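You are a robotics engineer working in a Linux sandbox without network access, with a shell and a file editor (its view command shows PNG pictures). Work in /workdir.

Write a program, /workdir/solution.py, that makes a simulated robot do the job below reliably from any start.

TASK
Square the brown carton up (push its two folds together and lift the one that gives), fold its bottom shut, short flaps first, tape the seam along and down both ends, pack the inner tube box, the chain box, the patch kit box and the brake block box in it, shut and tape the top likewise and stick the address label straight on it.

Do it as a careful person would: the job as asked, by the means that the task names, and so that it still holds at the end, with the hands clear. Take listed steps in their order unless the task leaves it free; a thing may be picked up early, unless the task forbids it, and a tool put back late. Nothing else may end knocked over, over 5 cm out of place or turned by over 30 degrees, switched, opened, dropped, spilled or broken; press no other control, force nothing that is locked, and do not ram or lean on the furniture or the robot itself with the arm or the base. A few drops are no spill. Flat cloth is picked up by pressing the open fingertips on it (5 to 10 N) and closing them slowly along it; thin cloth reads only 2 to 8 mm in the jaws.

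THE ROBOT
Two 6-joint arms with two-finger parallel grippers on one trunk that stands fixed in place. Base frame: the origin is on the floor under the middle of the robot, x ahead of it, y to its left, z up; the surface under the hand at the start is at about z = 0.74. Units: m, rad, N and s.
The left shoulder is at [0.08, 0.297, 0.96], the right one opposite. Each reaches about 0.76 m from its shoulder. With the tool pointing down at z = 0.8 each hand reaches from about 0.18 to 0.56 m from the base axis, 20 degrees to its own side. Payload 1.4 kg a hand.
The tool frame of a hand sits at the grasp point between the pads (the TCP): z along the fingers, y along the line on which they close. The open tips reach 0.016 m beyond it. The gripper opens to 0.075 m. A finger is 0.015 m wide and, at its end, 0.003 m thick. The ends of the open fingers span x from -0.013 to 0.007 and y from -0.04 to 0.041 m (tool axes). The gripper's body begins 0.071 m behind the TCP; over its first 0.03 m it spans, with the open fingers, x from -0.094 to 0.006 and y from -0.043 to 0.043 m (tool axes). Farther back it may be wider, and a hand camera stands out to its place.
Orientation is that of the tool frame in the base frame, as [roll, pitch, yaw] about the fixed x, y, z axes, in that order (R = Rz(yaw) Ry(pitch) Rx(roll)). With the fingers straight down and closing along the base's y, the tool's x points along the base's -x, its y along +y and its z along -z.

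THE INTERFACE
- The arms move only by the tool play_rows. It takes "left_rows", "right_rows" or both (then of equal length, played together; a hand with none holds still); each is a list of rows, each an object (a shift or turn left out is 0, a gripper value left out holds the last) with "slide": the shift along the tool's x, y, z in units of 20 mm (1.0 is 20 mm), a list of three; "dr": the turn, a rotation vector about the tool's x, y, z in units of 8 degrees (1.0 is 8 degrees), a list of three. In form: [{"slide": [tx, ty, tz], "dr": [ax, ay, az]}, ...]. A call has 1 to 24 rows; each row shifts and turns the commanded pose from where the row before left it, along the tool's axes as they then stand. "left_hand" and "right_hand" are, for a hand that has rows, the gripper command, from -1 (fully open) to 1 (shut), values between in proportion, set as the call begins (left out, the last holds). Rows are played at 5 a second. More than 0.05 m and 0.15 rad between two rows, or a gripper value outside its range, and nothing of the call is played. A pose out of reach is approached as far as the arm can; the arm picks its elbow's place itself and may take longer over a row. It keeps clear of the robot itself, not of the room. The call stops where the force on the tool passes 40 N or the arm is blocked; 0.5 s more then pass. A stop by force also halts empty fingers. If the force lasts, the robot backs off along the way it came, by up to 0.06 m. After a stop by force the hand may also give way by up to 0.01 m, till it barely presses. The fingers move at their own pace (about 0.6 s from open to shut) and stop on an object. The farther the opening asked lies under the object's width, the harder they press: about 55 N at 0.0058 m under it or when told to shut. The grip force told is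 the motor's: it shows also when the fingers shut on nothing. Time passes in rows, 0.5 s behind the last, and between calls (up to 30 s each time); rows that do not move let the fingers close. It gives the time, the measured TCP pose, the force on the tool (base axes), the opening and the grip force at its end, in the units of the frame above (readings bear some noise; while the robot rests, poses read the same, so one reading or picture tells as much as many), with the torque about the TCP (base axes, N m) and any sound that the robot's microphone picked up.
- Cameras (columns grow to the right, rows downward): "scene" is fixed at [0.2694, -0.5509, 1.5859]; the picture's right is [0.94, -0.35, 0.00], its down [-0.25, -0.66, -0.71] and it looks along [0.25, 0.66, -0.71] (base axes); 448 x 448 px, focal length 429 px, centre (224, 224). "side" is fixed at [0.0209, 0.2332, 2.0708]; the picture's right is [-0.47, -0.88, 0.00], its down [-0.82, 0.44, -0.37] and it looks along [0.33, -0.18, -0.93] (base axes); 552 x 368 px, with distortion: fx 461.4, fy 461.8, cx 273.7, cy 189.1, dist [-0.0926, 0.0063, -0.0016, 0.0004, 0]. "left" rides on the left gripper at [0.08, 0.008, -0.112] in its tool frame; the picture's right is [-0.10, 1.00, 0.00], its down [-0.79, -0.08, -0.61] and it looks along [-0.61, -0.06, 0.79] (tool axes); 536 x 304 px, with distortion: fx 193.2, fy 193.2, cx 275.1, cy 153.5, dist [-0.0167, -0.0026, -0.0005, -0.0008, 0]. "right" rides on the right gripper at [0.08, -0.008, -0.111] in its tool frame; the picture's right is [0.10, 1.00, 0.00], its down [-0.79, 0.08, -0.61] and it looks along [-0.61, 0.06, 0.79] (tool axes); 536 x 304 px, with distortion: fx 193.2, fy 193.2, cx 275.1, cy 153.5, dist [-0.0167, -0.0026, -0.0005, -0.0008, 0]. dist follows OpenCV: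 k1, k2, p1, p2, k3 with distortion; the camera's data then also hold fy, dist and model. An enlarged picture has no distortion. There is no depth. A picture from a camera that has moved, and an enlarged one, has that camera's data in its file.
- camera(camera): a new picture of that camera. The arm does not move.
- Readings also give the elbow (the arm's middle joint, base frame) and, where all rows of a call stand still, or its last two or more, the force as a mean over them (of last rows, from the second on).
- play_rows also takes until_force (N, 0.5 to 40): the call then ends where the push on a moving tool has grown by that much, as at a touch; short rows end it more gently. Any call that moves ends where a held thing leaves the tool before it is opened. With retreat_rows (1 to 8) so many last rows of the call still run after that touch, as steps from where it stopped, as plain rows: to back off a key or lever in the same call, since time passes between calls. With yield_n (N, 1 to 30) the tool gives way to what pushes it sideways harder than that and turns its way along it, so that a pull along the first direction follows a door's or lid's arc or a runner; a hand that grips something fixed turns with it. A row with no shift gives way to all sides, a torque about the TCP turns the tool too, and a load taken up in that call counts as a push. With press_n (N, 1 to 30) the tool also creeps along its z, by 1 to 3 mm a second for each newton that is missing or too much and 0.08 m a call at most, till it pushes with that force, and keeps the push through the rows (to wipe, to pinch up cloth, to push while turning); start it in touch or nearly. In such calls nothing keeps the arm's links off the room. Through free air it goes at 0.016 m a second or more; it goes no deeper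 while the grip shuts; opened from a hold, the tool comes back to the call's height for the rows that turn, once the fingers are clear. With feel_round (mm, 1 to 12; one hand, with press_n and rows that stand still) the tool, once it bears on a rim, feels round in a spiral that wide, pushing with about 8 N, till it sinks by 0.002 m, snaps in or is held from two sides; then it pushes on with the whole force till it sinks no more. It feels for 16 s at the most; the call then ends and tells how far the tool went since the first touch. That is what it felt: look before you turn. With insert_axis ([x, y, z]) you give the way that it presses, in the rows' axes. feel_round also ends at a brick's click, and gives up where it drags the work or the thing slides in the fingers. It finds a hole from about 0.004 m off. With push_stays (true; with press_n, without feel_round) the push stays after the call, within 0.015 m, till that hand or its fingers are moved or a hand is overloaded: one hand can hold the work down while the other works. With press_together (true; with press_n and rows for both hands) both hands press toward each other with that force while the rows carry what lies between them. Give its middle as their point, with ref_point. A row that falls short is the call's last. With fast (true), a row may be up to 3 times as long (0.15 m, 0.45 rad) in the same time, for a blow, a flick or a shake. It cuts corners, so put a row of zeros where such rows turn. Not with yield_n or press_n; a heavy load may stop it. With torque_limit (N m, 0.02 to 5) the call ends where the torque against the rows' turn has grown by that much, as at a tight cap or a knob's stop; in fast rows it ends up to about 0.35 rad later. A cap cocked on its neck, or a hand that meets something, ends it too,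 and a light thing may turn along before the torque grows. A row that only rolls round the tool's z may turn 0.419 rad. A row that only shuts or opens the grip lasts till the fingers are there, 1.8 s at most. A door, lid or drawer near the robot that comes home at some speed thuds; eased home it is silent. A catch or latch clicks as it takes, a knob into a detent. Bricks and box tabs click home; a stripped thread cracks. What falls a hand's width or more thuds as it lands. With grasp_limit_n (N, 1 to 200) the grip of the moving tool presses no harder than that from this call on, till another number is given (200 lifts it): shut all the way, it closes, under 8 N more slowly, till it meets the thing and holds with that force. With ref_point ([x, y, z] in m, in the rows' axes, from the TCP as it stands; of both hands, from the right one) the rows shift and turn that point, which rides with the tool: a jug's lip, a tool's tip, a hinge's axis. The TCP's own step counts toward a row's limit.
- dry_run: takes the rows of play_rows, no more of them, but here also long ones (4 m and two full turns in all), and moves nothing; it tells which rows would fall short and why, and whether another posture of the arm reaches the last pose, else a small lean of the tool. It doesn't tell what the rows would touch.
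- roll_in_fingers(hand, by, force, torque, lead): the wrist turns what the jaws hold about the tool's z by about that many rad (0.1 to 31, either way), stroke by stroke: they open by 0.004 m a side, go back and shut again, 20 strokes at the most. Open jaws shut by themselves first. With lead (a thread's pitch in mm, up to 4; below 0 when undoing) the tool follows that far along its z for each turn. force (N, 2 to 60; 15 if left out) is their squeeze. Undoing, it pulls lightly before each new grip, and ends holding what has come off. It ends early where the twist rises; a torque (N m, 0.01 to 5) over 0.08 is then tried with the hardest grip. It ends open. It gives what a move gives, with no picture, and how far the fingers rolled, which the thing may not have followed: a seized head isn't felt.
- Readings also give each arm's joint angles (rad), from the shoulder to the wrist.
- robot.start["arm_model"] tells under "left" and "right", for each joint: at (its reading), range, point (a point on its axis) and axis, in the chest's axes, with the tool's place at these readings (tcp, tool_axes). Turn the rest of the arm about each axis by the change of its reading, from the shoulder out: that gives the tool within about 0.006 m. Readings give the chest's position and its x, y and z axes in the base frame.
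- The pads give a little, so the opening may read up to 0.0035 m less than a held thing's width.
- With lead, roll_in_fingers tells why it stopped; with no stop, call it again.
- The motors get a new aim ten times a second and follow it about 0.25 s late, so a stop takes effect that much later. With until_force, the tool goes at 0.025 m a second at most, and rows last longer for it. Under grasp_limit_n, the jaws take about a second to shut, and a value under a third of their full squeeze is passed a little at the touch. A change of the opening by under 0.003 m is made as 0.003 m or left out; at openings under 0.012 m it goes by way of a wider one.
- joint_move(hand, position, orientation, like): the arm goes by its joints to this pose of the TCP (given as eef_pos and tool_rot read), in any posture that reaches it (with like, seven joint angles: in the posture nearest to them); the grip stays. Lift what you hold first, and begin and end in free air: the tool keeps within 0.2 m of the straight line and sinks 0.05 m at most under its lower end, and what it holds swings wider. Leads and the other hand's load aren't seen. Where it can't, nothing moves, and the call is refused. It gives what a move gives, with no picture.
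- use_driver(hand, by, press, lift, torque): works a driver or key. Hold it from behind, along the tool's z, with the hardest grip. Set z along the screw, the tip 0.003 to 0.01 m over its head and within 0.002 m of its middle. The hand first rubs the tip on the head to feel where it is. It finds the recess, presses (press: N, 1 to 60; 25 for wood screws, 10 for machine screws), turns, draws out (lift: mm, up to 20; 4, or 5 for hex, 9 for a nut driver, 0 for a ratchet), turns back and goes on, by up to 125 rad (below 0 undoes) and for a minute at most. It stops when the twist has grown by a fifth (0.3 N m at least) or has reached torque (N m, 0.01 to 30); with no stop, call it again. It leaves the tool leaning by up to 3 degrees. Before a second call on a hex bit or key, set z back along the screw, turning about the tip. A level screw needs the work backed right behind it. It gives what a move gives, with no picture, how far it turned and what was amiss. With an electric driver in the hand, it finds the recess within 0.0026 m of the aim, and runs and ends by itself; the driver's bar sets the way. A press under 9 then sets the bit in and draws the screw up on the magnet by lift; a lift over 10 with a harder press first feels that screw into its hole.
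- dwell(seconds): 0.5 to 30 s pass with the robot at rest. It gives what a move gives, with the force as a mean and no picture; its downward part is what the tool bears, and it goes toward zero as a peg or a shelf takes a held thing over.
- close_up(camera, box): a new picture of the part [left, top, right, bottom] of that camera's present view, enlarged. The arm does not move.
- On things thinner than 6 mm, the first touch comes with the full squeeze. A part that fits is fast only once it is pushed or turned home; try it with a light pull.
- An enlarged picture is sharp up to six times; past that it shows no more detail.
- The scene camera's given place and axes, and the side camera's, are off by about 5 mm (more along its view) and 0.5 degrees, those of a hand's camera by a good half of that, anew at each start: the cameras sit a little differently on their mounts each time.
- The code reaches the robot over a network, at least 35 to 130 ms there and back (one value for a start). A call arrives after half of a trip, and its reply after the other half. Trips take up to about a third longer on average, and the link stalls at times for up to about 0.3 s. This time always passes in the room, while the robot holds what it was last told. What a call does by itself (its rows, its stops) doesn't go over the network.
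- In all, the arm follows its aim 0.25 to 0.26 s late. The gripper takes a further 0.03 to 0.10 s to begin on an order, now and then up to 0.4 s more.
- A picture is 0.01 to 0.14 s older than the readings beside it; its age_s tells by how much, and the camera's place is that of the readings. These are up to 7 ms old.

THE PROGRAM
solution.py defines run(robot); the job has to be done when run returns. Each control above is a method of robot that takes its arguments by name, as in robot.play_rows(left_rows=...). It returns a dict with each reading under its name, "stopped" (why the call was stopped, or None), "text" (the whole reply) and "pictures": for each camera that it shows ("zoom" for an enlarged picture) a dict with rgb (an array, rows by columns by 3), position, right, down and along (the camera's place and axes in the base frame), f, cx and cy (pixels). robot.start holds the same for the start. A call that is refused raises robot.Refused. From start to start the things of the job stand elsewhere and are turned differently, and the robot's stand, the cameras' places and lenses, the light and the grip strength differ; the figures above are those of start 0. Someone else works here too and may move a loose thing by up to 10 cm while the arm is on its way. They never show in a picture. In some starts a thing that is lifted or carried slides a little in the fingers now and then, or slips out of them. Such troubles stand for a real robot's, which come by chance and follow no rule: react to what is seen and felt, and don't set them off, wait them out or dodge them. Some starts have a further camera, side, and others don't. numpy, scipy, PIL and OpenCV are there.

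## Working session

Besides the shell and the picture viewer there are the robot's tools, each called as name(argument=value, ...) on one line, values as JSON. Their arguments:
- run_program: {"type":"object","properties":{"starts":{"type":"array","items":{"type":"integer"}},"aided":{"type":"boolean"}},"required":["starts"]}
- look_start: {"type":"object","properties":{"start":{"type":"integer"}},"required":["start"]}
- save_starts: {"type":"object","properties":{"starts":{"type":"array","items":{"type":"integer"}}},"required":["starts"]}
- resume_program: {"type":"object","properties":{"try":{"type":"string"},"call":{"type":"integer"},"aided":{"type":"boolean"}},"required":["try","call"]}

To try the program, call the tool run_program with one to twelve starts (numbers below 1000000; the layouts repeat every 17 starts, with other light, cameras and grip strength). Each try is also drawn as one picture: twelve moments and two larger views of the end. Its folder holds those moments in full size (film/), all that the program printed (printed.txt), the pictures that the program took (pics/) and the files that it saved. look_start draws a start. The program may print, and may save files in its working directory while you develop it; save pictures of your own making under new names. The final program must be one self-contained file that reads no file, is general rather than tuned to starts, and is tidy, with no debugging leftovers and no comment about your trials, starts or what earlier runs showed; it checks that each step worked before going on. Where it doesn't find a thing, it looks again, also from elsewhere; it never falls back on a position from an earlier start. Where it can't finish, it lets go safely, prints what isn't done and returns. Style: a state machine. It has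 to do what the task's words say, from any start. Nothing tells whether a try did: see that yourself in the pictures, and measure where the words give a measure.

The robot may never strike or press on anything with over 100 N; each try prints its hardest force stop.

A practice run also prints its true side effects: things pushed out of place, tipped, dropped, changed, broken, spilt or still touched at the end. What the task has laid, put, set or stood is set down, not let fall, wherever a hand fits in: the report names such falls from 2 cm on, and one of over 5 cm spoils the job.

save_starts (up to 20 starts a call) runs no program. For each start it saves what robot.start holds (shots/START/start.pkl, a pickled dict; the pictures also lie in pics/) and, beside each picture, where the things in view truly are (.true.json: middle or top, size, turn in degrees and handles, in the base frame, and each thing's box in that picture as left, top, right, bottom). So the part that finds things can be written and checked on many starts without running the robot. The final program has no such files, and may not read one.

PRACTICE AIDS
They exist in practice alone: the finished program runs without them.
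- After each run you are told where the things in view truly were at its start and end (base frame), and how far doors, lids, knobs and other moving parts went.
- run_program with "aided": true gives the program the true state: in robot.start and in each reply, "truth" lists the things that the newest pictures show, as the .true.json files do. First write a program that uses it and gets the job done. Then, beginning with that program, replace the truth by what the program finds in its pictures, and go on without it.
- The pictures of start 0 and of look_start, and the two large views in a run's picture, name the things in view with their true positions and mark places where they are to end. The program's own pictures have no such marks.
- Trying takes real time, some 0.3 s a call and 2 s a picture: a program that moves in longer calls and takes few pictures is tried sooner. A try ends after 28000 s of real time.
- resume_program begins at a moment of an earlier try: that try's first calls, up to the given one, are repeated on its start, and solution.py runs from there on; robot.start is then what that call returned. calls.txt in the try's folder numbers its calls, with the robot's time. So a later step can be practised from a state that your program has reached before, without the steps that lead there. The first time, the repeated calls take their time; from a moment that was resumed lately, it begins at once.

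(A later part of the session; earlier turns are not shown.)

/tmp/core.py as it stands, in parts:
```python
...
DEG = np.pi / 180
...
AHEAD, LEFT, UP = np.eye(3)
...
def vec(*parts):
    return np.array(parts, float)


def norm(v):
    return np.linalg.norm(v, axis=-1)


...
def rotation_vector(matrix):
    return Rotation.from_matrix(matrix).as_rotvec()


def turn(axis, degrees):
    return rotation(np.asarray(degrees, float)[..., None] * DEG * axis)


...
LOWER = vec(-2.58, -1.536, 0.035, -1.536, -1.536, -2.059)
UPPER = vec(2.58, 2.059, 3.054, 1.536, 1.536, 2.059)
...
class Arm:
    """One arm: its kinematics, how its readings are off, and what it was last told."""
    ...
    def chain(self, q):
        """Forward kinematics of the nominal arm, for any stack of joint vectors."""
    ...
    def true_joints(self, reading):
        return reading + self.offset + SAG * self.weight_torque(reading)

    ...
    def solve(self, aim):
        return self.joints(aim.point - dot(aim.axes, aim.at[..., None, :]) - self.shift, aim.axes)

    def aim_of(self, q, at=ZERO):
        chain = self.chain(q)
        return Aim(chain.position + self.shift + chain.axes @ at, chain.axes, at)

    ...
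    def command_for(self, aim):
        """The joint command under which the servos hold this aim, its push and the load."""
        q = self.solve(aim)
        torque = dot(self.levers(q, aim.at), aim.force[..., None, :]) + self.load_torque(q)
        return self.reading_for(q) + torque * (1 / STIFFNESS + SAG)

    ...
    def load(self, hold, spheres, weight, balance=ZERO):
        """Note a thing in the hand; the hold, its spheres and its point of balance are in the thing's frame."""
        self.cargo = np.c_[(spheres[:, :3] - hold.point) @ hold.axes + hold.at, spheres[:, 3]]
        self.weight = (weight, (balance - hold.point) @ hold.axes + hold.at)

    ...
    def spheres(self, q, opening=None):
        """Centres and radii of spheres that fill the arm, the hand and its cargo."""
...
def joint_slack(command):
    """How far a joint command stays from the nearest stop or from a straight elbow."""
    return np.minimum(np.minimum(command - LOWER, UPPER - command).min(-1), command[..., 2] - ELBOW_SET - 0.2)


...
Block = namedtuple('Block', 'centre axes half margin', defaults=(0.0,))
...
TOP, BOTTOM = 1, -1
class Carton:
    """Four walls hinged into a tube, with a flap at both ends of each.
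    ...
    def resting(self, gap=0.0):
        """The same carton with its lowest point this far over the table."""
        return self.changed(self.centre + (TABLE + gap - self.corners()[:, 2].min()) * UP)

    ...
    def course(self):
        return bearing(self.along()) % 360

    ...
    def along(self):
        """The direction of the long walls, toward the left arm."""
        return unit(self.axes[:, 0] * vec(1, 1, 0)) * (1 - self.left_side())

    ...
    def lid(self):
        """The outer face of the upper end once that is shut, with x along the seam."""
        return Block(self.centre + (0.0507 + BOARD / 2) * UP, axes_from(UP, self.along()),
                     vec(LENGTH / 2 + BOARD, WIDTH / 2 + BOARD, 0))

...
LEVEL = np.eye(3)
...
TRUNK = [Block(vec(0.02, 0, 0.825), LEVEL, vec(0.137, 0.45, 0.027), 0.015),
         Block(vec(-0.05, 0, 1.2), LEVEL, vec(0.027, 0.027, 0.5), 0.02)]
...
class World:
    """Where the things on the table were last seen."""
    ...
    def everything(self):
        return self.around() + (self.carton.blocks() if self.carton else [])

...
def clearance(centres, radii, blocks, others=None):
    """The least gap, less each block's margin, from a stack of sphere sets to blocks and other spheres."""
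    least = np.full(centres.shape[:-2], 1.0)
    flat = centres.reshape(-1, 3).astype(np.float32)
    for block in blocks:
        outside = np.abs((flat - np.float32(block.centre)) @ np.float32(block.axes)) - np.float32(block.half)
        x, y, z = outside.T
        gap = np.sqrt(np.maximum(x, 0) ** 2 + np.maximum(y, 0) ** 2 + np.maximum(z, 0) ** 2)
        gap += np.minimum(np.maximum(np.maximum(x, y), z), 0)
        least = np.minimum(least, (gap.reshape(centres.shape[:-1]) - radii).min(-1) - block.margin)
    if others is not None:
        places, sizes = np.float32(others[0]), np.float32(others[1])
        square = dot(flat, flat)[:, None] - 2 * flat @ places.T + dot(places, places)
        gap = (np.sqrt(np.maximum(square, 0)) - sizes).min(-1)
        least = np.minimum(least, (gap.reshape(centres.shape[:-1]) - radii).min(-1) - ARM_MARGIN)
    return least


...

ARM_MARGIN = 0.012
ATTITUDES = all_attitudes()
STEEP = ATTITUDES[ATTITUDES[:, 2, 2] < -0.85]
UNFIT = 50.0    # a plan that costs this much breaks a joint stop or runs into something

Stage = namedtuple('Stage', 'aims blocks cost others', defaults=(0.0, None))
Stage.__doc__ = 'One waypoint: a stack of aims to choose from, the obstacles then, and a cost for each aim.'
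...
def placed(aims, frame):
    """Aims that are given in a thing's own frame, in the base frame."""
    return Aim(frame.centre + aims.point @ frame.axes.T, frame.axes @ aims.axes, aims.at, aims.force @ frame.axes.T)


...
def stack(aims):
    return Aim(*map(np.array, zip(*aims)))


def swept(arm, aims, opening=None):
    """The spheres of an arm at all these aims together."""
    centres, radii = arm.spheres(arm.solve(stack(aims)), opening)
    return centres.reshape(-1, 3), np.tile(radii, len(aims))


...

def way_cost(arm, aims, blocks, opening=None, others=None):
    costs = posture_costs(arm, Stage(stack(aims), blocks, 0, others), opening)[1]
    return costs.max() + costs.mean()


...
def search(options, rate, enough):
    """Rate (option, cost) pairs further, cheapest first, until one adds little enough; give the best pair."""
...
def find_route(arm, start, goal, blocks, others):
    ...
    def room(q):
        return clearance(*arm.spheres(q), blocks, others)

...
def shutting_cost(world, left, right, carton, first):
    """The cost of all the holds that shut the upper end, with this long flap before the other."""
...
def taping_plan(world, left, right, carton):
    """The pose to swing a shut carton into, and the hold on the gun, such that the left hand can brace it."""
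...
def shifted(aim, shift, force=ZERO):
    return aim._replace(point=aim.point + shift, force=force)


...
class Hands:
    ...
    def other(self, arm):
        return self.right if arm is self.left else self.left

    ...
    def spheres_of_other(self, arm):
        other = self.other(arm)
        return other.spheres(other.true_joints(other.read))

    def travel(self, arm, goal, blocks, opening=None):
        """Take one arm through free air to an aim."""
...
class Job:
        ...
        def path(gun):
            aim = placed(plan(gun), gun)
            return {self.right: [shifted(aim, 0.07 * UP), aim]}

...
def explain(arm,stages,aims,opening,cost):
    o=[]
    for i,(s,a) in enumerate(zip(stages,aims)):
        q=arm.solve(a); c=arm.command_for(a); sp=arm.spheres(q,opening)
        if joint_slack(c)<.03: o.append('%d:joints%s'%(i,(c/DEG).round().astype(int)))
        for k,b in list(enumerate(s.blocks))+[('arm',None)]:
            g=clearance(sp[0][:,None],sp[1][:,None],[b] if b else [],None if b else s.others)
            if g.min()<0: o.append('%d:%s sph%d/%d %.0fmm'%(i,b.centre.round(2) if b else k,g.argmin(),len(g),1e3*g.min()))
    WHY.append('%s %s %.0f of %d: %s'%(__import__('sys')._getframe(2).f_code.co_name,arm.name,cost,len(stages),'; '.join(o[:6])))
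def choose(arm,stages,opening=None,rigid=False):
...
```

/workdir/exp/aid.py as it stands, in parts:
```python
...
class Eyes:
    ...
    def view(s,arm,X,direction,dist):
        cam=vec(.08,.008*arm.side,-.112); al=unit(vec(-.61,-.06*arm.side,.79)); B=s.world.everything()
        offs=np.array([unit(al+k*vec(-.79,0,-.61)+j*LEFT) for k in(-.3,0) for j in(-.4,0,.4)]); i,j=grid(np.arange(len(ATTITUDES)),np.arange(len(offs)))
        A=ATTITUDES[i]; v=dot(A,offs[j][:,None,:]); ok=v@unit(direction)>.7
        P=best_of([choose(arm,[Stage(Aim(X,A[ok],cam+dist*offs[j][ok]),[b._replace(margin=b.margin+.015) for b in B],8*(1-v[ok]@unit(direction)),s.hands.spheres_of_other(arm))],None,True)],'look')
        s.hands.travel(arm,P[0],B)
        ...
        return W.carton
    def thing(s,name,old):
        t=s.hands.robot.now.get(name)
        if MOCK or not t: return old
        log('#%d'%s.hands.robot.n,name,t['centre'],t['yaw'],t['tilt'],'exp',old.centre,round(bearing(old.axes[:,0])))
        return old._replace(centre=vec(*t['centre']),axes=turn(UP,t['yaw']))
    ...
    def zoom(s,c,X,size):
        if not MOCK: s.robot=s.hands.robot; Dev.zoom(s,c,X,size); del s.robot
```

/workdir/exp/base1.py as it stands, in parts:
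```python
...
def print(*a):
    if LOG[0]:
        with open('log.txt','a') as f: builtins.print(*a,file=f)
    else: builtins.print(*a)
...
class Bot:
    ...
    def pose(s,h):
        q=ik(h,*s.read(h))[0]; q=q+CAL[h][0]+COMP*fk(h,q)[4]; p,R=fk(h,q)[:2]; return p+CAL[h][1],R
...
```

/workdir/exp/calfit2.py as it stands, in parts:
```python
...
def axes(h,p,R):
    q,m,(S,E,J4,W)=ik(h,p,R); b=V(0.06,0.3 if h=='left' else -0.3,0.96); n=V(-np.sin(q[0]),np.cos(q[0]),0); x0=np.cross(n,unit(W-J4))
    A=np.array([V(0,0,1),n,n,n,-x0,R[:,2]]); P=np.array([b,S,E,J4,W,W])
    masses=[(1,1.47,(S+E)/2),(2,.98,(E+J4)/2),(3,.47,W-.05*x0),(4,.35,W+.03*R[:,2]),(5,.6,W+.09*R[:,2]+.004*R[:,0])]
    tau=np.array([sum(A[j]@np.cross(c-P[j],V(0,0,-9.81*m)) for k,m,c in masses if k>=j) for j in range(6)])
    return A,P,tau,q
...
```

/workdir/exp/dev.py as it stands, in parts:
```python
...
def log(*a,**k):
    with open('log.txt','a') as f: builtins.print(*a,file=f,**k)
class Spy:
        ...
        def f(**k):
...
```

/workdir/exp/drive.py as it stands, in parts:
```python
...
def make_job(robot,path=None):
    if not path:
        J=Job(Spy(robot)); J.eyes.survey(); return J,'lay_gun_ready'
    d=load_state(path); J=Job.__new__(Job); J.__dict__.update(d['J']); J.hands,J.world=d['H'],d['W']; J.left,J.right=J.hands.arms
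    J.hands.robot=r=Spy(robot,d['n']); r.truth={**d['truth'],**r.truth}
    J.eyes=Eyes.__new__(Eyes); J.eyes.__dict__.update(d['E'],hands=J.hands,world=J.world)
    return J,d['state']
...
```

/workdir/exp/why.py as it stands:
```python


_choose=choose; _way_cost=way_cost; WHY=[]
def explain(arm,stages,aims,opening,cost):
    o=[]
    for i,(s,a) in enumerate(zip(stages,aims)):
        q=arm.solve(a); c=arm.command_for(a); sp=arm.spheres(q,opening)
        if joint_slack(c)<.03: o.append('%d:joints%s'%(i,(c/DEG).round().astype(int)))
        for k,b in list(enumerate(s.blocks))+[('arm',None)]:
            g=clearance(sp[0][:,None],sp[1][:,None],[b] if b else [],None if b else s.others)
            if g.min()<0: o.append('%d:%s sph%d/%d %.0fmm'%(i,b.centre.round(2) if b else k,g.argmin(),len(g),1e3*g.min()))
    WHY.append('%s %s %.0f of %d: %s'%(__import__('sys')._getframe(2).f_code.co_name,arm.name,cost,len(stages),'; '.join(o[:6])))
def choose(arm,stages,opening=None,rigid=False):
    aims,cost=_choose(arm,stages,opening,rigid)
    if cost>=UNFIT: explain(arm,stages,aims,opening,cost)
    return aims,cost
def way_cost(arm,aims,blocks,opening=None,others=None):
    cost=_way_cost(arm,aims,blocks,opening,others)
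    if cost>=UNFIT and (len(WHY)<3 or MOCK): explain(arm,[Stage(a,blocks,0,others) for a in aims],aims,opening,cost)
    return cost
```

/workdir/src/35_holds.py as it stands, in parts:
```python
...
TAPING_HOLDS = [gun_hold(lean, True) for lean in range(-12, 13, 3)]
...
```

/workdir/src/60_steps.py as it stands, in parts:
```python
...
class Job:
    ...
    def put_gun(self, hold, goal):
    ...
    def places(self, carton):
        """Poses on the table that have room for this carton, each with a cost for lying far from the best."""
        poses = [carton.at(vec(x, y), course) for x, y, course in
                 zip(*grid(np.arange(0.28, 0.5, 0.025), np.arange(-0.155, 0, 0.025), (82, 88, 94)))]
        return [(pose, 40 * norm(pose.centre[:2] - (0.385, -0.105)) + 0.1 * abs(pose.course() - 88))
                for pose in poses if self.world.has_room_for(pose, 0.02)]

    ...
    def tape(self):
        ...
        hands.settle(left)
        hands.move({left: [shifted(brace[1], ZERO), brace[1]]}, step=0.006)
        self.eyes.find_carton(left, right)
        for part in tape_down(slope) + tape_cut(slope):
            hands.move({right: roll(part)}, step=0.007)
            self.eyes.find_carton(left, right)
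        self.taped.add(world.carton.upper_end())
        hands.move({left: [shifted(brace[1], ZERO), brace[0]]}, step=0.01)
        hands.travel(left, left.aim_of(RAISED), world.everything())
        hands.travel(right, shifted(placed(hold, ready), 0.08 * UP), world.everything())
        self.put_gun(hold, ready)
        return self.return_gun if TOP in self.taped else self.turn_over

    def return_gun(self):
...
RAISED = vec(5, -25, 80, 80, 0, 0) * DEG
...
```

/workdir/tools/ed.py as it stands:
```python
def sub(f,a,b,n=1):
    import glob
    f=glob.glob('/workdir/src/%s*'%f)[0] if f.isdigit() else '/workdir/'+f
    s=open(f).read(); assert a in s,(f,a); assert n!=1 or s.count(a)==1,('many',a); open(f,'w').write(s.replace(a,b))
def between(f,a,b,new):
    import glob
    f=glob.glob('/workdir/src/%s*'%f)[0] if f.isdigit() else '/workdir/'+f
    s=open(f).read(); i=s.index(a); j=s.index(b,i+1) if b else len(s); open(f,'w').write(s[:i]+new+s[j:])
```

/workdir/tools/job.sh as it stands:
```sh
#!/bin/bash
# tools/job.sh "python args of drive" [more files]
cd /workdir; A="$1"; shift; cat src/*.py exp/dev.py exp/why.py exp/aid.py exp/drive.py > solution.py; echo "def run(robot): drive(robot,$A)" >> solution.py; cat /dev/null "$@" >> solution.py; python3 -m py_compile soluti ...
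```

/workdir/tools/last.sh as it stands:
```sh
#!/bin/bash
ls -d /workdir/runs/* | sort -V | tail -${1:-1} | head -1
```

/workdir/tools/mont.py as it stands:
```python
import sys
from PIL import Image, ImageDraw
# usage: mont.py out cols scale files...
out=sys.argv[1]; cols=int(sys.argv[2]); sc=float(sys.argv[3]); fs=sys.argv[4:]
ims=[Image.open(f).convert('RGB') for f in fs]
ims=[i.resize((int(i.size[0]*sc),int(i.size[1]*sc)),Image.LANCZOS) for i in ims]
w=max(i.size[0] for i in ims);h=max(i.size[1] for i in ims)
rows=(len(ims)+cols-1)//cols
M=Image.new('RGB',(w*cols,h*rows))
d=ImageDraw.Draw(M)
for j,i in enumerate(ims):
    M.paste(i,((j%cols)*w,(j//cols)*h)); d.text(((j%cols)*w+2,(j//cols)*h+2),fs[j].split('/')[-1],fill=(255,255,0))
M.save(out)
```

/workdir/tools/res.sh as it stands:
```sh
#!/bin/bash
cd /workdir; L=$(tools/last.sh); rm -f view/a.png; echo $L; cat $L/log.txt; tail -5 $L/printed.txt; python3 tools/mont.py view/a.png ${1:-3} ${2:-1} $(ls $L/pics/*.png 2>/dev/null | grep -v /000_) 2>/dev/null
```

View /workdir/view/a.png

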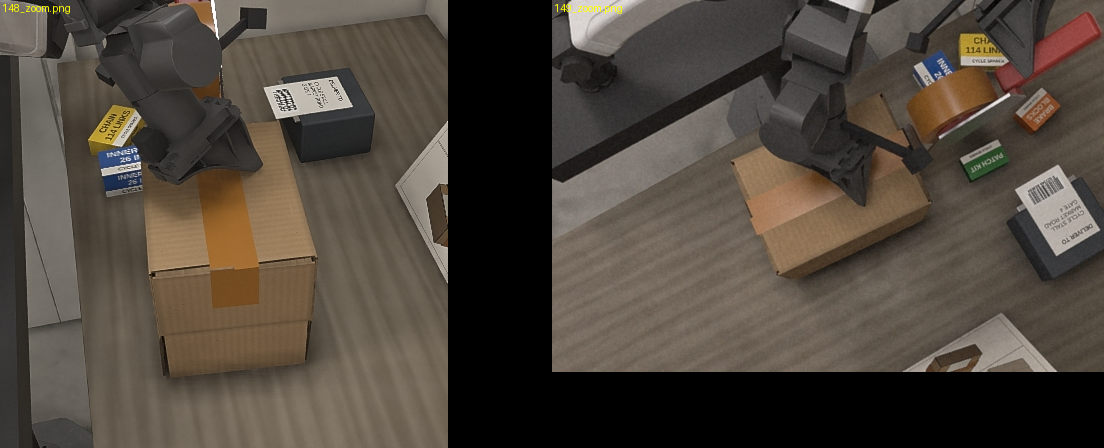

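```bash
cd /workdir; cat > exp/e35.py <<'EOF'
def run(robot):
    import re
    J,_=make_job(robot); H=J.hands; L,R=H.arms; rnd=np.random.default_rng(1); out=[]
    H.travel(R,R.aim_of(vec(10,-20,140,-30,0,0)*DEG),J.world.everything(),.02)
    for ql in((-50,49,63,53,-3,89),(-53,38,91,23,11,10),(-35,20,110,10,-30,-60),(-45,10,130,-20,0,0)):
        H.travel(L,L.aim_of(vec(*ql)*DEG),J.world.everything(),0); n=0
        LS=L.spheres(L.read); LS=(LS[0]-L.shift,LS[1])
        while n<60:
            q=LOWER+(UPPER-LOWER)*rnd.random(6); q[0]=rnd.uniform(-.3,1.7)
            if joint_slack(q)<.1 or not .3<q[1:4].sum()<3.5: continue
            Q=R.sent+(q-R.sent)*np.linspace(0,1,61)[:,None]; sp=R.spheres(Q); g=clearance(sp[0]-R.shift,sp[1],TRUNK if n%3==0 else [],LS if n%3 else None)
            if g.min()>-.03: continue
            i=np.argmax(g<-.03); j=np.max(np.where(g[:i]>.05)[0],initial=0)
            Q=np.vstack([np.linspace(Q[0],Q[j],9),np.linspace(Q[j],Q[i],17)[1:]]); c=R.chain(Q); n+=1
            rows=[{'slide':((c.position[k+1]-c.position[k])@c.axes[k]/.02).tolist(),'dr':(rotation_vector(c.axes[k].T@c.axes[k+1])/(8*DEG)).tolist()} for k in range(24)]
            try: out.append((L.read,Q[1:],robot.dry_run(right_rows=rows)['text']))
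            except robot.Refused as e: log(e)
    pickle.dump(out,open('dry.pkl','wb'))
EOF
tools/job.sh None exp/e35.py
```

```text
(no output)
```

run_program(starts=[14], aided=true)

```text
start 14: the program ran to its end; ended at 56 s after 246 calls; force stops 0; side effects: none; picture: runs/075_start14/film.png
truly, at the start (base frame, m): brown carton middle [0.4, -0.04, 0.742], turned -90.0 degrees; inner tube box middle [0.32, 0.155, 0.761], turned 2.0 degrees; brown carton inside top [0.355, -0.04, 0.823], turned -90.0 degrees; chain box middle [0.298, 0.248, 0.755], turned 59.0 degrees; patch kit box middle [0.45, 0.15, 0.752], turned -93.0 degrees; brake block box middle [0.423, 0.265, 0.755], turned -76.0 degrees; address label middle [0.575, 0.19, 0.815], turned -90.0 degrees; brown carton left bottom flap middle [0.313, -0.01, 0.748], turned to 0.0 degrees (shut 90.0, open 0.0); brown carton front bottom flap middle [0.309, -0.04, 0.742], turned to 0.0 degrees (shut 90.0, open 0.0); brown carton back bottom flap middle [0.309, -0.2, 0.751], turned to 0.0 degrees (shut 90.0, open 0.0); brown carton left wall middle [0.4, -0.01, 0.748], turned to 2.0 degrees (shut 90.0, open 0.0); brown carton right bottom flap middle [0.312, -0.23, 0.745], turned to -0.0 degrees (shut 90.0, open 0.0); brown carton back wall middle [0.4, -0.2, 0.751], turned to 178.0 degrees (shut 90.0, open 0.0); brown carton right wall middle [0.4, -0.23, 0.745], turned to 2.0 degrees (shut 90.0, open 0.0); brown carton left top flap middle [0.487, -0.01, 0.748], turned to 0.0 degrees (shut 90.0, open 0.0); brown carton front top flap middle [0.491, -0.04, 0.742], turned to 0.0 degrees (shut 90.0, open 0.0)
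truly, at the end (base frame, m): brown carton middle [0.4, -0.04, 0.742], turned -90.0 degrees; inner tube box middle [0.32, 0.155, 0.761], turned 2.0 degrees; brown carton inside top [0.355, -0.04, 0.823], turned -90.0 degrees; chain box middle [0.298, 0.248, 0.755], turned 59.0 degrees; patch kit box middle [0.45, 0.15, 0.752], turned -93.0 degrees; brake block box middle [0.423, 0.265, 0.755], turned -76.0 degrees; address label middle [0.575, 0.19, 0.815], turned -90.0 degrees; brown carton left wall middle [0.4, -0.01, 0.748], turned to 2.0 degrees (shut 90.0, open 0.0); brown carton left bottom flap middle [0.313, -0.01, 0.748], turned to 0.0 degrees (shut 90.0, open 0.0); brown carton left top flap middle [0.487, -0.01, 0.748], turned to 0.0 degrees (shut 90.0, open 0.0); brown carton front bottom flap middle [0.309, -0.04, 0.742], turned to 0.0 degrees (shut 90.0, open 0.0); brown carton front top flap middle [0.491, -0.04, 0.742], turned to 0.0 degrees (shut 90.0, open 0.0); brown carton back wall middle [0.4, -0.2, 0.751], turned to 178.0 degrees (shut 90.0, open 0.0); brown carton back bottom flap middle [0.309, -0.2, 0.751], turned to 0.0 degrees (shut 90.0, open 0.0); brown carton back top flap middle [0.491, -0.2, 0.751], turned to 0.0 degrees (shut 90.0, open 0.0); brown carton right wall middle [0.4, -0.23, 0.745], turned to 2.0 degrees (shut 90.0, open 0.0)
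truly, parts that move: brown carton left bottom flap turns from 90 (shut) to 0 (open) degrees: 0 at the start, 0 to 0 on the way, 0 at the end; brown carton front bottom flap turns from 90 (shut) to 0 (open) degrees: 0 at the start, 0 to 0 on the way, 0 at the end; brown carton back bottom flap turns from 90 (shut) to 0 (open) degrees: 0 at the start, 0 to 0 on the way, 0 at the end; brown carton left wall turns from 90 (shut) to 0 (open) degrees: 2 at the start, 2 to 2 on the way, 2 at the end; brown carton right bottom flap turns from 90 (shut) to 0 (open) degrees: -0 at the start, -0 to -0 on the way, -0 at the end; brown carton back wall turns from 90 (shut) to 0 (open) degrees: 178 at the start, 178 to 178 on the way, 178 at the end; brown carton right wall turns from 90 (shut) to 0 (open) degrees: 2 at the start, 2 to 2 on the way, 2 at the end; brown carton left top flap turns from 90 (shut) to 0 (open) degrees: 0 at the start, 0 to 0 on the way, 0 at the end
```

```bash
cd /workdir; cat > /tmp/dry.py <<'EOF'
import sys,re,pickle; sys.path.insert(0,'/tmp')
from core import *
from collections import defaultdict
L,R=Arm('left'),Arm('right'); D=pickle.load(open('/workdir/runs/075_start14/dry.pkl','rb')); print(D[1][2][:400]); print(D[0][2][:300])
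res=defaultdict(list); nm=lambda i:'fing' if i<22 else 'hand' if i<28 else 'boom' if i<33 else 'motor' if i<35 else 'cam' if i==35 else 'L%d'%(i-36)
for ql,Q,t in D:
    m=re.search(r'row (\d+): ([^;)]*)',t)
    if not m: res['none'].append(0); continue
    q=Q[int(m.group(1))-1]; why=m.group(2); a,ra=R.spheres(q,.02); b,rb=L.spheres(ql,0)
    if 'other arm' in why:
        g=norm(a[:,None]-b)-ra[:,None]-rb; i,j=np.unravel_index(g.argmin(),g.shape); res[why+' '+'-'.join(sorted((nm(i),nm(j))))].append(round(1e3*g.min()))
    else:
        g=[clearance(a[:,None],ra[:,None],[k._replace(margin=0)]) for k in TRUNK]; k=np.argmin([x.min() for x in g]); res[why+' %d %s'%(k,nm(g[k].argmin()))].append(round(1e3*g[k].min()))
for k,v in sorted(res.items()): print(k[-45:],sorted(v))
EOF
python3 /tmp/dry.py
```

```text
right hand would fall short: row 20, 21, 22, 23, 24 (row 20: the arm would meet the other arm; short by 0.007 m and 0.035 rad; no clear posture reaches the last pose from here)
right hand would fall short: row 2, 3, 4, 5, 6, 7, 8, 9, 10, 11, 12, 13, 14, 15, 16, 17, 18, 19, 20, 21, 22, 23, 24 (row 2: the arm would meet the other arm; short by 0.043 m and 0.122 rad; no clear posture reaches the last pose from here)
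none [0, 0, 0, 0, 0, 0, 0, 0, 0, 0, 0, 0, 0, 0, 0, 0, 0, 0, 0, 0, 0, 0, 0, 0, 0, 0, 0, 0, 0, 0, 0, 0, 0, 0, 0, 0, 0, 0]
the arm would meet the other arm L0-L1 [-53, 0]
the arm would meet the other arm L0-boom [-25]
the arm would meet the other arm L0-cam [-11, -3]
the arm would meet the other arm L0-fing [-23, -9, 1]
the arm would meet the other arm L1-L1 [3]
the arm would meet the other arm L1-L3 [1, 12, 15, 18]
the arm would meet the other arm L1-L7 [59]
the arm would meet the other arm L1-boom [-11, -9, 4]
the arm would meet the other arm L1-cam [-12, -8, -7, -5, -4, -4, -1, 1]
the arm would meet the other arm L1-fing [-33, -29, -27, -26, -17, -16, -14, -12, -10, -9, -8, -8, -5, -5, -4, -4, -4, -4, -2, -2, -2, -2, -2, 0, 0, 0, 1, 1, 1, 1, 2, 2, 2, 3, 3, 3, 3, 3, 4, 4, 4, 4, 4, 5, 5, 5, 5, 6, 6, 6, 6, 7, 7, 7, 7, 9, 9, 9, 9, 10, 12, 13, 13, 14, 14, 14, 19]
the arm would meet the other arm L1-hand [-40, -33, -31, -22, -17, -14, -10, -9, -5, -3, -3, -3, -2, -1, -1, 0, 0, 1, 2, 3, 3, 4, 4, 5, 8, 8]
the arm would meet the other arm L1-motor [-13, 1, 3, 3, 5, 13, 15]
the arm would meet the other arm L2-L3 [12]
the arm would meet the other arm L2-cam [-8]
the arm would meet the other arm L2-fing [-9, 7, 9, 11, 18]
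the arm would meet the other arm L3-L3 [1]
the arm would meet the other arm L3-L5 [34]
the arm would meet the other arm L3-cam [2]
the arm would meet the other arm L3-fing [1, 5, 8, 8]
the arm would meet the other arm L5-fing [65]
the arm would meet the other arm boom-fing [-8, -7]
the arm would meet the other arm boom-hand [-21, -11, -9]
the arm would meet the other arm cam-fing [-15, -14, -10, 6]
the arm would meet the other arm cam-hand [-26, -16, -7, -1, 0]
the arm would meet the other arm cam-motor [-12, -10]
the arm would meet the other arm fing-fing [-21, -7]
the arm would meet the other arm fing-hand [-27, -25, -25, -23, -20, -20, -17, -15, -12, -8, -5, -3, 0, 3]
the arm would meet the other arm fing-motor [-38, -36, -30, -19, -12, -11, -6, -1, 1, 5, 15]
the arm would meet the other arm hand-hand [-16]
the arm would meet the other arm hand-motor [-41, -40]
the arm would meet the robot's body 0 L3 [5, 6, 6, 9]
the arm would meet the robot's body 0 cam [-6, -5, -5, -1, -1, 4, 5]
the arm would meet the robot's body 0 fing [-1, 2]
the arm would meet the robot's body 0 motor [-2]
the arm would meet the robot's body 1 fing [-5, 4]
```

```bash
cd /workdir; cd tools; python3 - <<'EOF'
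from ed import *
sub('30',"(gap.reshape(centres.shape[:-1]) - radii).min(-1) - ARM_MARGIN)\n    return least\n",'''(gap.reshape(centres.shape[:-1]) - radii).min(-1))
    return least


def room_of(arm, q, command, blocks, others, opening=None):
    """An arm's clearance as it truly stands, and as the robot reckons it from its commands."""
    true, radii = arm.spheres(q, opening)
    told = arm.spheres(command, opening)[0] - arm.shift
    return np.minimum(clearance(true, radii, blocks, others and (others.true, others.radii + 0.01)),
                      clearance(told, radii, TRUNK, others and (others.told, others.radii + 0.015)))
''')
sub('30',"ARM_MARGIN = 0.012\n","")
sub('30',"Stage = namedtuple","Sweep = namedtuple('Sweep', 'true told radii')\nStage = namedtuple")
between('30','def swept','def way_cost','''def sweep_of(arm, q, command, opening=None):
    (true, radii), (told, _) = arm.spheres(q, opening), arm.spheres(command, opening)
    return Sweep(true.reshape(-1, 3), told.reshape(-1, 3) - arm.shift, np.resize(radii, true.size // 3))


def swept(arm, aims, opening=None):
    """The spheres of an arm at all these aims together."""
    return sweep_of(arm, arm.solve(stack(aims)), arm.command_for(stack(aims)), opening)


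def posture_costs(arm, stage, opening=None):
    """The joints for each aim of a stage, and a cost that grows near stops and obstacles."""
    q, command = np.atleast_2d(arm.solve(stage.aims), arm.command_for(stage.aims))
    slack = joint_slack(command)
    cost = 15 * np.maximum(0.3 - slack, 0) ** 2 + UNFIT * (slack < 0.03) + stage.cost
    worth = np.argsort(cost)[:max(20, np.sum(cost < UNFIT))]
    gap = np.full(len(q), -0.05)
    gap[worth] = room_of(arm, q[worth], command[worth], stage.blocks, stage.others, opening)
    return q, cost + 4000 * np.maximum(0.015 - gap, 0) ** 2 + UNFIT * (gap < 0)


''')
sub('30',"return clearance(*arm.spheres(q), blocks, others)","return room_of(arm, q, q - arm.offset, blocks, others)")
sub('40',"return other.spheres(other.true_joints(other.read))","return sweep_of(other, other.true_joints(other.read), other.sent)")
between('exp/why.py',"        for k,b in list","    WHY.append",'''        tl=arm.spheres(c,opening)[0]-arm.shift; O=s.others
        for k,P,B,o2 in [(b.centre.round(2),sp[0],[b],None) for b in s.blocks]+[('trunk*',tl,TRUNK,None)]+([('arm',sp[0],[],(O.true,O.radii+.01)),('arm*',tl,[],(O.told,O.radii+.015))] if O else []):
            g=clearance(P[:,None],sp[1][:,None],B,o2)
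            if g.min()<0: o.append('%d:%s sph%d/%d %.0fmm'%(i,k,g.argmin(),len(g),1e3*g.min()))
''')
EOF
cd ..; cat src/*.py exp/why.py > /tmp/core.py; echo MOCK=False >> /tmp/core.py; cat > /tmp/map.py <<'EOF'
import sys,time; sys.path.insert(0,'/tmp')
from core import *
L,R=Arm('left'),Arm('right'); W=World(); W.walls=[Block(vec(.4,.55,1),LEVEL,vec(1,.1,1),.03)]
end=int(sys.argv[1]); XS=np.arange(.33,.46,.03)
mk=lambda x,y,u:Carton(vec(x,y,.8),turn(UP,u)@turn(AHEAD,180*(end==BOTTOM)),88,{(s,e):90*(end==TOP and e==BOTTOM) for s in range(4) for e in(1,-1)}).resting()
print('end      ',XS.round(2)); f=lambda c:' x ' if c>=UNFIT else '%3.0f'%c
for u in(82,88,94,100):
  for y in(-.17,-.14,-.11,-.08,-.05):
    print('%3d'%u,'%5.2f'%y,*[f(taping_plan(W,L,R,mk(x,y,u).lid(),TAPING_HOLDS)[1])+'/'+f(min(shutting_cost(W,L,R,mk(x,y,u),k) for k in(1,3))) for x in XS],flush=True)
EOF
export OMP_NUM_THREADS=1; time (python3 /tmp/map.py -1 > /tmp/m1 & python3 /tmp/map.py 1 > /tmp/m2; wait); paste /tmp/m1 <(cut -c10- /tmp/m2)
```

```text
end       [0.33 0.36 0.39 0.42 0.45]	 [0.33 0.36 0.39 0.42 0.45]
 82 -0.17   3/ 11   2/ 11   2/ x    3/ x   x / x 	  x / 12   4/ 12   3/ 12   3/ 12  x / 14
 82 -0.14   2/ 10   2/ 10   2/ 11   2/ 11  x / x 	  x / 12   4/ 12   3/ 12   3/ 12  x / 13
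 82 -0.11   3/ 10   3/ 10   3/ 11   4/ 11  x / 12	  x / 12   5/ 12   4/ 12  x / 13  x / 13
 82 -0.08   5/ 11   4/ 11   4/ 13  x / 14  x / 14	  x / 11   6/ 11   4/ 11  x / 11  x / 13
 82 -0.05  x / 11  x / 11  x / 11  x / x   x / x 	  x / 11  x / 11  x / 11  x / 11  x / 12
 88 -0.17  x / x    4/ x    2/ x    3/ x   x / x 	  x / 13   5/ 13   3/ 13   2/ 13   1/ x 
 88 -0.14  x / 11   3/ 12   1/ 12   1/ x    2/ x 	  x / 13   4/ 13   3/ 13   2/ 13   2/ 14
 88 -0.11  x / 10   2/ 11   2/ 11   2/ 12   2/ x 	  x / 13   5/ 13   3/ 13   3/ 13   3/ 13
 88 -0.08  x / 11  x / 11   3/ 11   3/ 11  x / 13	  x / 14  x / 13   4/ 13   3/ 13   5/ 14
 88 -0.05  x / 11  x / 11  x / 11  x / 11  x / 14	  x / 14  x / 14   5/ 14  x / 14  x / 14
 94 -0.17  x / x   x / x   x / x   x / x   x / x 	  x / 14  x / 14  x / 15   2/ x    1/ x 
 94 -0.14  x / x   x / x   x / x    3/ x    1/ x 	  x / 14  x / 13   4/ 14   2/ x    1/ x 
 94 -0.11  x / 11  x / 12  x / x    2/ x    1/ x 	  x / 14   6/ 13   3/ 13   3/ 14   2/ x 
 94 -0.08  x / 11  x / 11   3/ 12   2/ x    2/ x 	  x / 13  x / 13   5/ 13   3/ 13   3/ 14
 94 -0.05  x / 11  x / 11  x / 11  x / 12  x / x 	  x / 13  x / 13  x / 13   5/ 13   4/ 14
100 -0.17  x / x   x / x   x / x   x / x   x / x 	  x / 14  x / x   x / x   x / x   x / x 
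100 -0.14  x / x   x / x   x / x   x / x   x / x 	  x / 14  x / 14  x / x   x / x    3/ x 
100 -0.11  x / x   x / x   x / x   x / x   x / x 	  x / 13  x / 14  x / 14  x / x    3/ x 
100 -0.08  x / 14  x / x   x / x   x / x   x / x 	  x / 13  x / 13  x / 13  x / x    3/ x 
100 -0.05  x / x   x / 11  x / x   x / x   x / x 	  x / 13  x / 13  x / 13  x / 14   4/ x 
real	2m6.735s
user	3m56.987s
sys	0m14.050s
```

```bash
cd /workdir/tools; python3 - <<'EOF'
from ed import *
sub('60',"np.arange(0.28, 0.5, 0.025), np.arange(-0.155, 0, 0.025), (82, 88, 94)","np.arange(0.28, 0.5, 0.02), np.arange(-0.18, -0.03, 0.02), (82, 86, 90)")
sub('60',"(0.385, -0.105)) + 0.1 * abs(pose.course() - 88)","(0.38, -0.12)) + 0.15 * abs(pose.course() - 86)")
sub('60',"        hands.travel(left, left.aim_of(RAISED), world.everything())\n        hands.travel(right, shifted(placed(hold, ready), 0.08 * UP), world.everything())\n        self.put_gun(hold, ready)\n",
"        hands.travel(left, left.aim_of(RAISED), world.everything())\n        hands.travel(right, shifted(placed(hold, ready), 0.08 * UP), world.everything())\n        self.put_gun(hold, ready)\n        self.eyes.find_tape()\n")
sub('exp/aid.py',"    def thing(","""    def find_tape(s):
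        C=s.world.carton; X=C.centre+.11*C.along()+.02*UP; s.view(s.hands.left,X,-C.along()-.6*UP,.25); s.zoom('left',X,.25)
    def thing(""")
EOF
cd ..; tools/job.sh "'/workdir/runs/073_start14/state85.pkl','pack',state='tape'"; OMP_NUM_THREADS=1 python3 tools/mock.py runs/073_start14/state85.pkl | cut -c1-200
```

```text
=== #85 tape t=194 cpu=0 [ 0.394 -0.082  0.871] yaw 85/-0 z [ 0. -0. -1.] th 88 B0=90 B1=90 B2=90 T3=2 B3=90
=== #132 turn_over t=194 cpu=3 [ 0.394 -0.082  0.871] yaw 85/-0 z [ 0. -0. -1.] th 88 B0=90 B1=90 B2=90 T3=2 B3=90
=== end #151
mock ok: 66 calls 631 rows ~172 s, cpu 7.6
```

resume_program(try="073_start14", call=85, aided=true)

```text
start 14: the program ran to its end; ended at 264 s after 29 calls; force stops 0; side effects: spares carton back bottom is still touched; spares gun is still touched; picture: runs/076_start14/film.png
truly, at the start (base frame, m): brown carton middle [0.4, -0.04, 0.742], turned -90.0 degrees; inner tube box middle [0.32, 0.155, 0.761], turned 2.0 degrees; brown carton inside top [0.355, -0.04, 0.823], turned -90.0 degrees; chain box middle [0.298, 0.248, 0.755], turned 59.0 degrees; patch kit box middle [0.45, 0.15, 0.752], turned -93.0 degrees; brake block box middle [0.423, 0.265, 0.755], turned -76.0 degrees; address label middle [0.575, 0.19, 0.815], turned -90.0 degrees; brown carton left bottom flap middle [0.313, -0.01, 0.748], turned to 0.0 degrees (shut 90.0, open 0.0); brown carton front bottom flap middle [0.309, -0.04, 0.742], turned to 0.0 degrees (shut 90.0, open 0.0); brown carton back bottom flap middle [0.309, -0.2, 0.751], turned to 0.0 degrees (shut 90.0, open 0.0); brown carton left wall middle [0.4, -0.01, 0.748], turned to 2.0 degrees (shut 90.0, open 0.0); brown carton right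 bottom flap middle [0.312, -0.23, 0.745], turned to -0.0 degrees (shut 90.0, open 0.0); brown carton back wall middle [0.4, -0.2, 0.751], turned to 178.0 degrees (shut 90.0, open 0.0); brown carton right wall middle [0.4, -0.23, 0.745], turned to 2.0 degrees (shut 90.0, open 0.0); brown carton left top flap middle [0.487, -0.01, 0.748], turned to 0.0 degrees (shut 90.0, open 0.0); brown carton front top flap middle [0.491, -0.04, 0.742], turned to 0.0 degrees (shut 90.0, open 0.0)
truly, at the end (base frame, m): brown carton middle [0.313, -0.073, 0.871], turned -95.0 degrees; inner tube box middle [0.32, 0.155, 0.761], turned 2.0 degrees; brown carton inside top [0.395, -0.08, 0.916], turned -95.0 degrees; chain box middle [0.298, 0.248, 0.755], turned 59.0 degrees; patch kit box middle [0.45, 0.15, 0.752], turned -93.0 degrees; brake block box middle [0.423, 0.265, 0.755], turned -76.0 degrees; address label middle [0.575, 0.19, 0.815], turned -90.0 degrees; brown carton back bottom flap middle [0.435, -0.088, 0.922], turned to 90.3 degrees (shut 90.0, open 0.0); brown carton left bottom flap middle [0.399, -0.011, 0.918], turned to 90.0 degrees (shut 90.0, open 0.0); brown carton back wall middle [0.476, -0.091, 0.871], turned to 91.8 degrees (shut 90.0, open 0.0); brown carton front bottom flap middle [0.354, -0.076, 0.922], turned to 90.3 degrees (shut 90.0, open 0.0); red tape gun middle [0.407, 0.134, 1.007], turned -94.0 degrees; brown carton right bottom flap middle [0.39, -0.153, 0.918], turned to 90.0 degrees (shut 90.0, open 0.0); brown carton left wall middle [0.404, 0.029, 0.871], turned to 88.2 degrees (shut 90.0, open 0.0); brown carton right wall middle [0.386, -0.194, 0.871], turned to 88.2 degrees (shut 90.0, open 0.0); brown carton back top flap middle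 [0.474, -0.091, 0.78], turned to 3.1 degrees (shut 90.0, open 0.0)
truly, parts that move: brown carton left bottom flap turns from 90 (shut) to 0 (open) degrees: 0 at the start, 0 to 90 on the way, 90 at the end; brown carton front bottom flap turns from 90 (shut) to 0 (open) degrees: 0 at the start, 0 to 90.3 on the way, 90.3 at the end; brown carton back bottom flap turns from 90 (shut) to 0 (open) degrees: 0 at the start, 0 to 90.3 on the way, 90.3 at the end; brown carton left wall turns from 90 (shut) to 0 (open) degrees: 2 at the start, 2 to 88.2 on the way, 88.2 at the end; brown carton right bottom flap turns from 90 (shut) to 0 (open) degrees: -0 at the start, -0 to 90 on the way, 90 at the end; brown carton back wall turns from 90 (shut) to 0 (open) degrees: 178 at the start, 91.8 to 178 on the way, 91.8 at the end; brown carton right wall turns from 90 (shut) to 0 (open) degrees: 2 at the start, 2 to 88.2 on the way, 88.2 at the end; brown carton left top flap turns from 90 (shut) to 0 (open) degrees: 0 at the start, 0 to 0 on the way, -0 at the end
```

```bash
cd /workdir; tools/res.sh 2 1 | grep -v '^       l ' | tail -n +12 | cut -c1-200
```

```text
#101 tape [ 0.392 -0.082  0.871] yaw 85/0 z [ 0.  0. -1.] th 88 B0=90 B1=90 B2=90 T3=2 B3=90 off 2
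       r [ 0.397 -0.001  0.937] err [-3 -4  1] dq [-0.   0.9 -1.2 -0.3 -0.6  3.1] F [ 0.1 -0.1 -4.3] w 0.0217
#107 tape [ 0.395 -0.082  0.871] yaw 85/0 z [ 0.  0. -1.] th 88 B0=90 T1=3 B1=90 B2=90 T3=2 B3=90 off 3
       r [ 0.397 -0.001  0.936] err [-3 -3  1] dq [-0.1  0.9 -1.2 -0.8 -0.6  2.7] F [ 0.1 -0.2 -4.1] w 0.0217
   #108 None ['heard: rip']
#108 tape [ 0.395 -0.082  0.871] yaw 85/0 z [ 0.  0. -1.] th 88 B0=90 T1=3 B1=90 B2=90 T3=2 B3=90 off 0
       r [0.4   0.022 0.937] err [-3 -3  1] dq [-0.   0.7 -0.8 -0.9 -0.4  2.9] F [ 0.1  0.  -4.1] w 0.0217
#109 tape [ 0.395 -0.082  0.871] yaw 85/0 z [ 0.  0. -1.] th 88 B0=90 T1=3 B1=90 B2=90 T3=2 B3=90 off 0
       r [0.4   0.039 0.931] err [-4  0 -2] dq [-0.2  0.8 -1.5  0.7  0.1 -2. ] F [ 0.7 -1.3 -0.8] w 0.0217
#110 tape [ 0.395 -0.082  0.871] yaw 85/0 z [ 0.  0. -1.] th 88 B0=90 T1=3 B1=90 B2=90 T3=2 B3=90 off 0
       r [0.402 0.045 0.915] err [-3  2 -2] dq [-0.1  0.3 -0.8 -0.8  1.1 -3.2] F [ 0.9 -0.6  0.7] w 0.0217
   #111 None ['heard: rip']
#111 tape [ 0.395 -0.082  0.871] yaw 85/0 z [ 0.  0. -1.] th 88 B0=90 T1=3 B1=90 B2=90 T3=2 B3=90 off 0
       r [0.4   0.038 0.912] err [-4 -5 -3] dq [-0.3  0.3 -0.5  2.7 -2.6 -6.6] F [-0.1 -4.3  0.9] w 0.0217
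   #112 None ['right hand out of reach, approached as far as the arm can: row 3 (row 3: the arm would meet the other arm; short by 0.006 m and 0.017 rad)']
TROUBLE
a move was cut short: out of reach
#112
['tape:1316', 'move:953']
taping_plan right 59 of 10: 9:joints[ 72  87  13 -17 -66 -84]
taping_plan right 59 of 10: 9:joints[ 72  85  13 -18 -66 -81]
brace_plan left 81 of 2: 1:arm sph42/45 -5mm; 1:arm* sph41/45 -13mm
l [ 0.431 -0.061  0.913] err [ -4   5 -11] dq [ 0.1  1.1  2.1  9.2 -5.2 -1.2] F [ -1.9   0.5 -12.2] w 0.0000
r [0.419 0.191 1.028] err [0 0 0] dq [0. 0. 0. 0. 0. 0.] F [-0.1  0.  -1.9] w 0.0217
#112 drive [ 0.395 -0.082  0.871] yaw 85/0 z [ 0.  0. -1.] th 88 B0=90 T1=3 B1=90 B2=90 T3=2 B3=90 off 0
       r [0.419 0.191 1.028] err [0 0 0] dq [0. 0. 0. 0. 0. 0.] F [-0.1  0.  -1.9] w 0.0217
=== end #114
```

View /workdir/view/a.png

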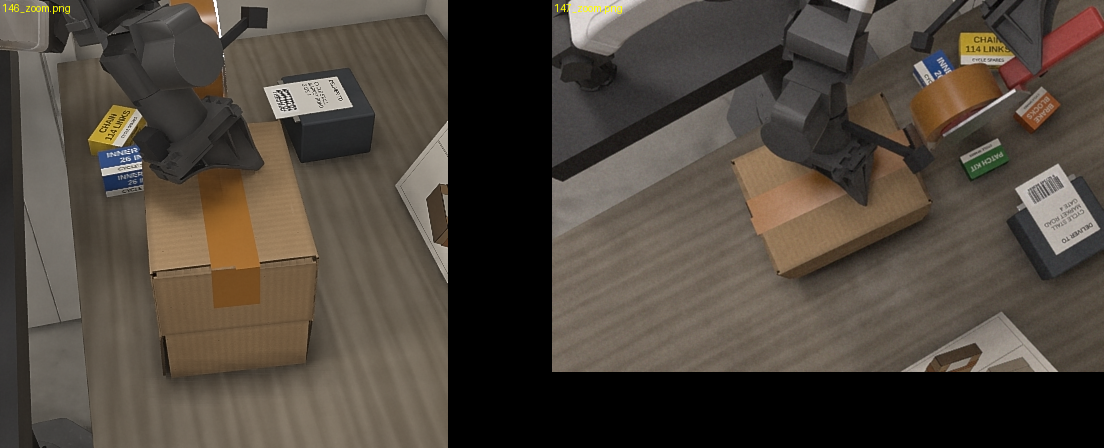

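```bash
cd /workdir; cat > exp/e35.py <<'EOF'
def run(robot):
    J,_=make_job(robot); H=J.hands; L,R=H.arms; rnd=np.random.default_rng(2); out=[]; B=J.world.everything()
    H.travel(L,L.aim_of(RAISED),B,0)
    H.travel(R,R.aim_of(vec(55,70,50,-25,-50,0)*DEG),B,.02)
    for ql in((-50,35,63,53,-3,89),(-55,30,75,23,11,10),(-40,5,100,0,-20,-60)):
        H.travel(L,L.aim_of(vec(*ql)*DEG),B,0)
        for n in range(70):
            q=np.clip(vec(rnd.uniform(40,100),rnd.uniform(5,70),rnd.uniform(30,120),rnd.uniform(-80,30),rnd.uniform(-80,0),rnd.uniform(-90,0))*DEG,LOWER+.1,UPPER-.1)
            Q=np.linspace(R.sent,q,25); c=R.chain(Q)
            rows=[{'slide':((c.position[k+1]-c.position[k])@c.axes[k]/.02).tolist(),'dr':(rotation_vector(c.axes[k].T@c.axes[k+1])/(8*DEG)).tolist()} for k in range(24)]
            try: out.append((L.read,Q[1:],robot.dry_run(right_rows=rows)['text']))
            except robot.Refused as e: log(e)
    pickle.dump(out,open('dry.pkl','wb')); robot.camera(camera='scene'); robot.camera(camera='side')
    pickle.dump([a.true_joints(a.read) for a in H.arms],open('q.pkl','wb'))
EOF
tools/job.sh None exp/e35.py
```

```text
(no output)
```

run_program(starts=[14], aided=true)

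```text
start 14: the program crashed; ended at 39 s after 146 calls; force stops 0; side effects: none; picture: runs/077_start14/film.png
truly, at the start (base frame, m): brown carton middle [0.4, -0.04, 0.742], turned -90.0 degrees; inner tube box middle [0.32, 0.155, 0.761], turned 2.0 degrees; brown carton inside top [0.355, -0.04, 0.823], turned -90.0 degrees; chain box middle [0.298, 0.248, 0.755], turned 59.0 degrees; patch kit box middle [0.45, 0.15, 0.752], turned -93.0 degrees; brake block box middle [0.423, 0.265, 0.755], turned -76.0 degrees; address label middle [0.575, 0.19, 0.815], turned -90.0 degrees; brown carton left bottom flap middle [0.313, -0.01, 0.748], turned to 0.0 degrees (shut 90.0, open 0.0); brown carton front bottom flap middle [0.309, -0.04, 0.742], turned to 0.0 degrees (shut 90.0, open 0.0); brown carton back bottom flap middle [0.309, -0.2, 0.751], turned to 0.0 degrees (shut 90.0, open 0.0); brown carton left wall middle [0.4, -0.01, 0.748], turned to 2.0 degrees (shut 90.0, open 0.0); brown carton right bottom flap middle [0.312, -0.23, 0.745], turned to -0.0 degrees (shut 90.0, open 0.0); brown carton back wall middle [0.4, -0.2, 0.751], turned to 178.0 degrees (shut 90.0, open 0.0); brown carton right wall middle [0.4, -0.23, 0.745], turned to 2.0 degrees (shut 90.0, open 0.0); brown carton left top flap middle [0.487, -0.01, 0.748], turned to 0.0 degrees (shut 90.0, open 0.0); brown carton front top flap middle [0.491, -0.04, 0.742], turned to 0.0 degrees (shut 90.0, open 0.0)
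truly, at the end (base frame, m): brown carton middle [0.4, -0.04, 0.742], turned -90.0 degrees; inner tube box middle [0.32, 0.155, 0.761], turned 2.0 degrees; brown carton inside top [0.355, -0.04, 0.823], turned -90.0 degrees; chain box middle [0.298, 0.248, 0.755], turned 59.0 degrees; patch kit box middle [0.45, 0.15, 0.752], turned -93.0 degrees; brake block box middle [0.423, 0.265, 0.755], turned -76.0 degrees; address label middle [0.575, 0.19, 0.815], turned -90.0 degrees; label feeder middle [0.601, 0.19, 0.777], turned -90.0 degrees; brown carton left top flap middle [0.487, -0.01, 0.748], turned to 0.0 degrees (shut 90.0, open 0.0); brown carton front top flap middle [0.491, -0.04, 0.742], turned to 0.0 degrees (shut 90.0, open 0.0); brown carton left wall middle [0.4, -0.01, 0.748], turned to 2.0 degrees (shut 90.0, open 0.0); brown carton back wall middle [0.4, -0.2, 0.751], turned to 178.0 degrees (shut 90.0, open 0.0); brown carton back top flap middle [0.491, -0.2, 0.751], turned to 0.0 degrees (shut 90.0, open 0.0); brown carton right wall middle [0.4, -0.23, 0.745], turned to 2.0 degrees (shut 90.0, open 0.0); brown carton right top flap middle [0.487, -0.23, 0.745], turned to -0.0 degrees (shut 90.0, open 0.0); brown carton back bottom flap middle [0.309, -0.2, 0.751], turned to 0.0 degrees (shut 90.0, open 0.0)
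truly, parts that move: brown carton left bottom flap turns from 90 (shut) to 0 (open) degrees: 0 at the start, 0 to 0 on the way, 0 at the end; brown carton front bottom flap turns from 90 (shut) to 0 (open) degrees: 0 at the start, 0 to 0 on the way, 0 at the end; brown carton back bottom flap turns from 90 (shut) to 0 (open) degrees: 0 at the start, 0 to 0 on the way, 0 at the end; brown carton left wall turns from 90 (shut) to 0 (open) degrees: 2 at the start, 2 to 2 on the way, 2 at the end; brown carton right bottom flap turns from 90 (shut) to 0 (open) degrees: -0 at the start, -0 to -0 on the way, -0 at the end; brown carton back wall turns from 90 (shut) to 0 (open) degrees: 178 at the start, 178 to 178 on the way, 178 at the end; brown carton right wall turns from 90 (shut) to 0 (open) degrees: 2 at the start, 2 to 2 on the way, 2 at the end; brown carton left top flap turns from 90 (shut) to 0 (open) degrees: 0 at the start, 0 to 0 on the way, 0 at the end
Traceback (most recent call last):
  File "solution.py", line 1589, in run
    H.travel(L,L.aim_of(vec(*ql)*DEG),B,0)
    ~~~~~~~~^^^^^^^^^^^^^^^^^^^^^^^^^^^^^^
  File "solution.py", line 1001, in travel
    self.move({arm: path[:-1] + [goal]}, step=0.04, grip=None if opening is None else {arm: opening})
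    ~~~~~~~~~^^^^^^^^^^^^^^^^^^^^^^^^^^^^^^^^^^^^^^^^^^^^^^^^^^^^^^^^^^^^^^^^^^^^^^^^^^^^^^^^^^^^^^^^
  File "solution.py", line 953, in move
    raise Trouble(f'a move was cut short: {fault}')
<run_path>.Trouble: a move was cut short: out of reach
```

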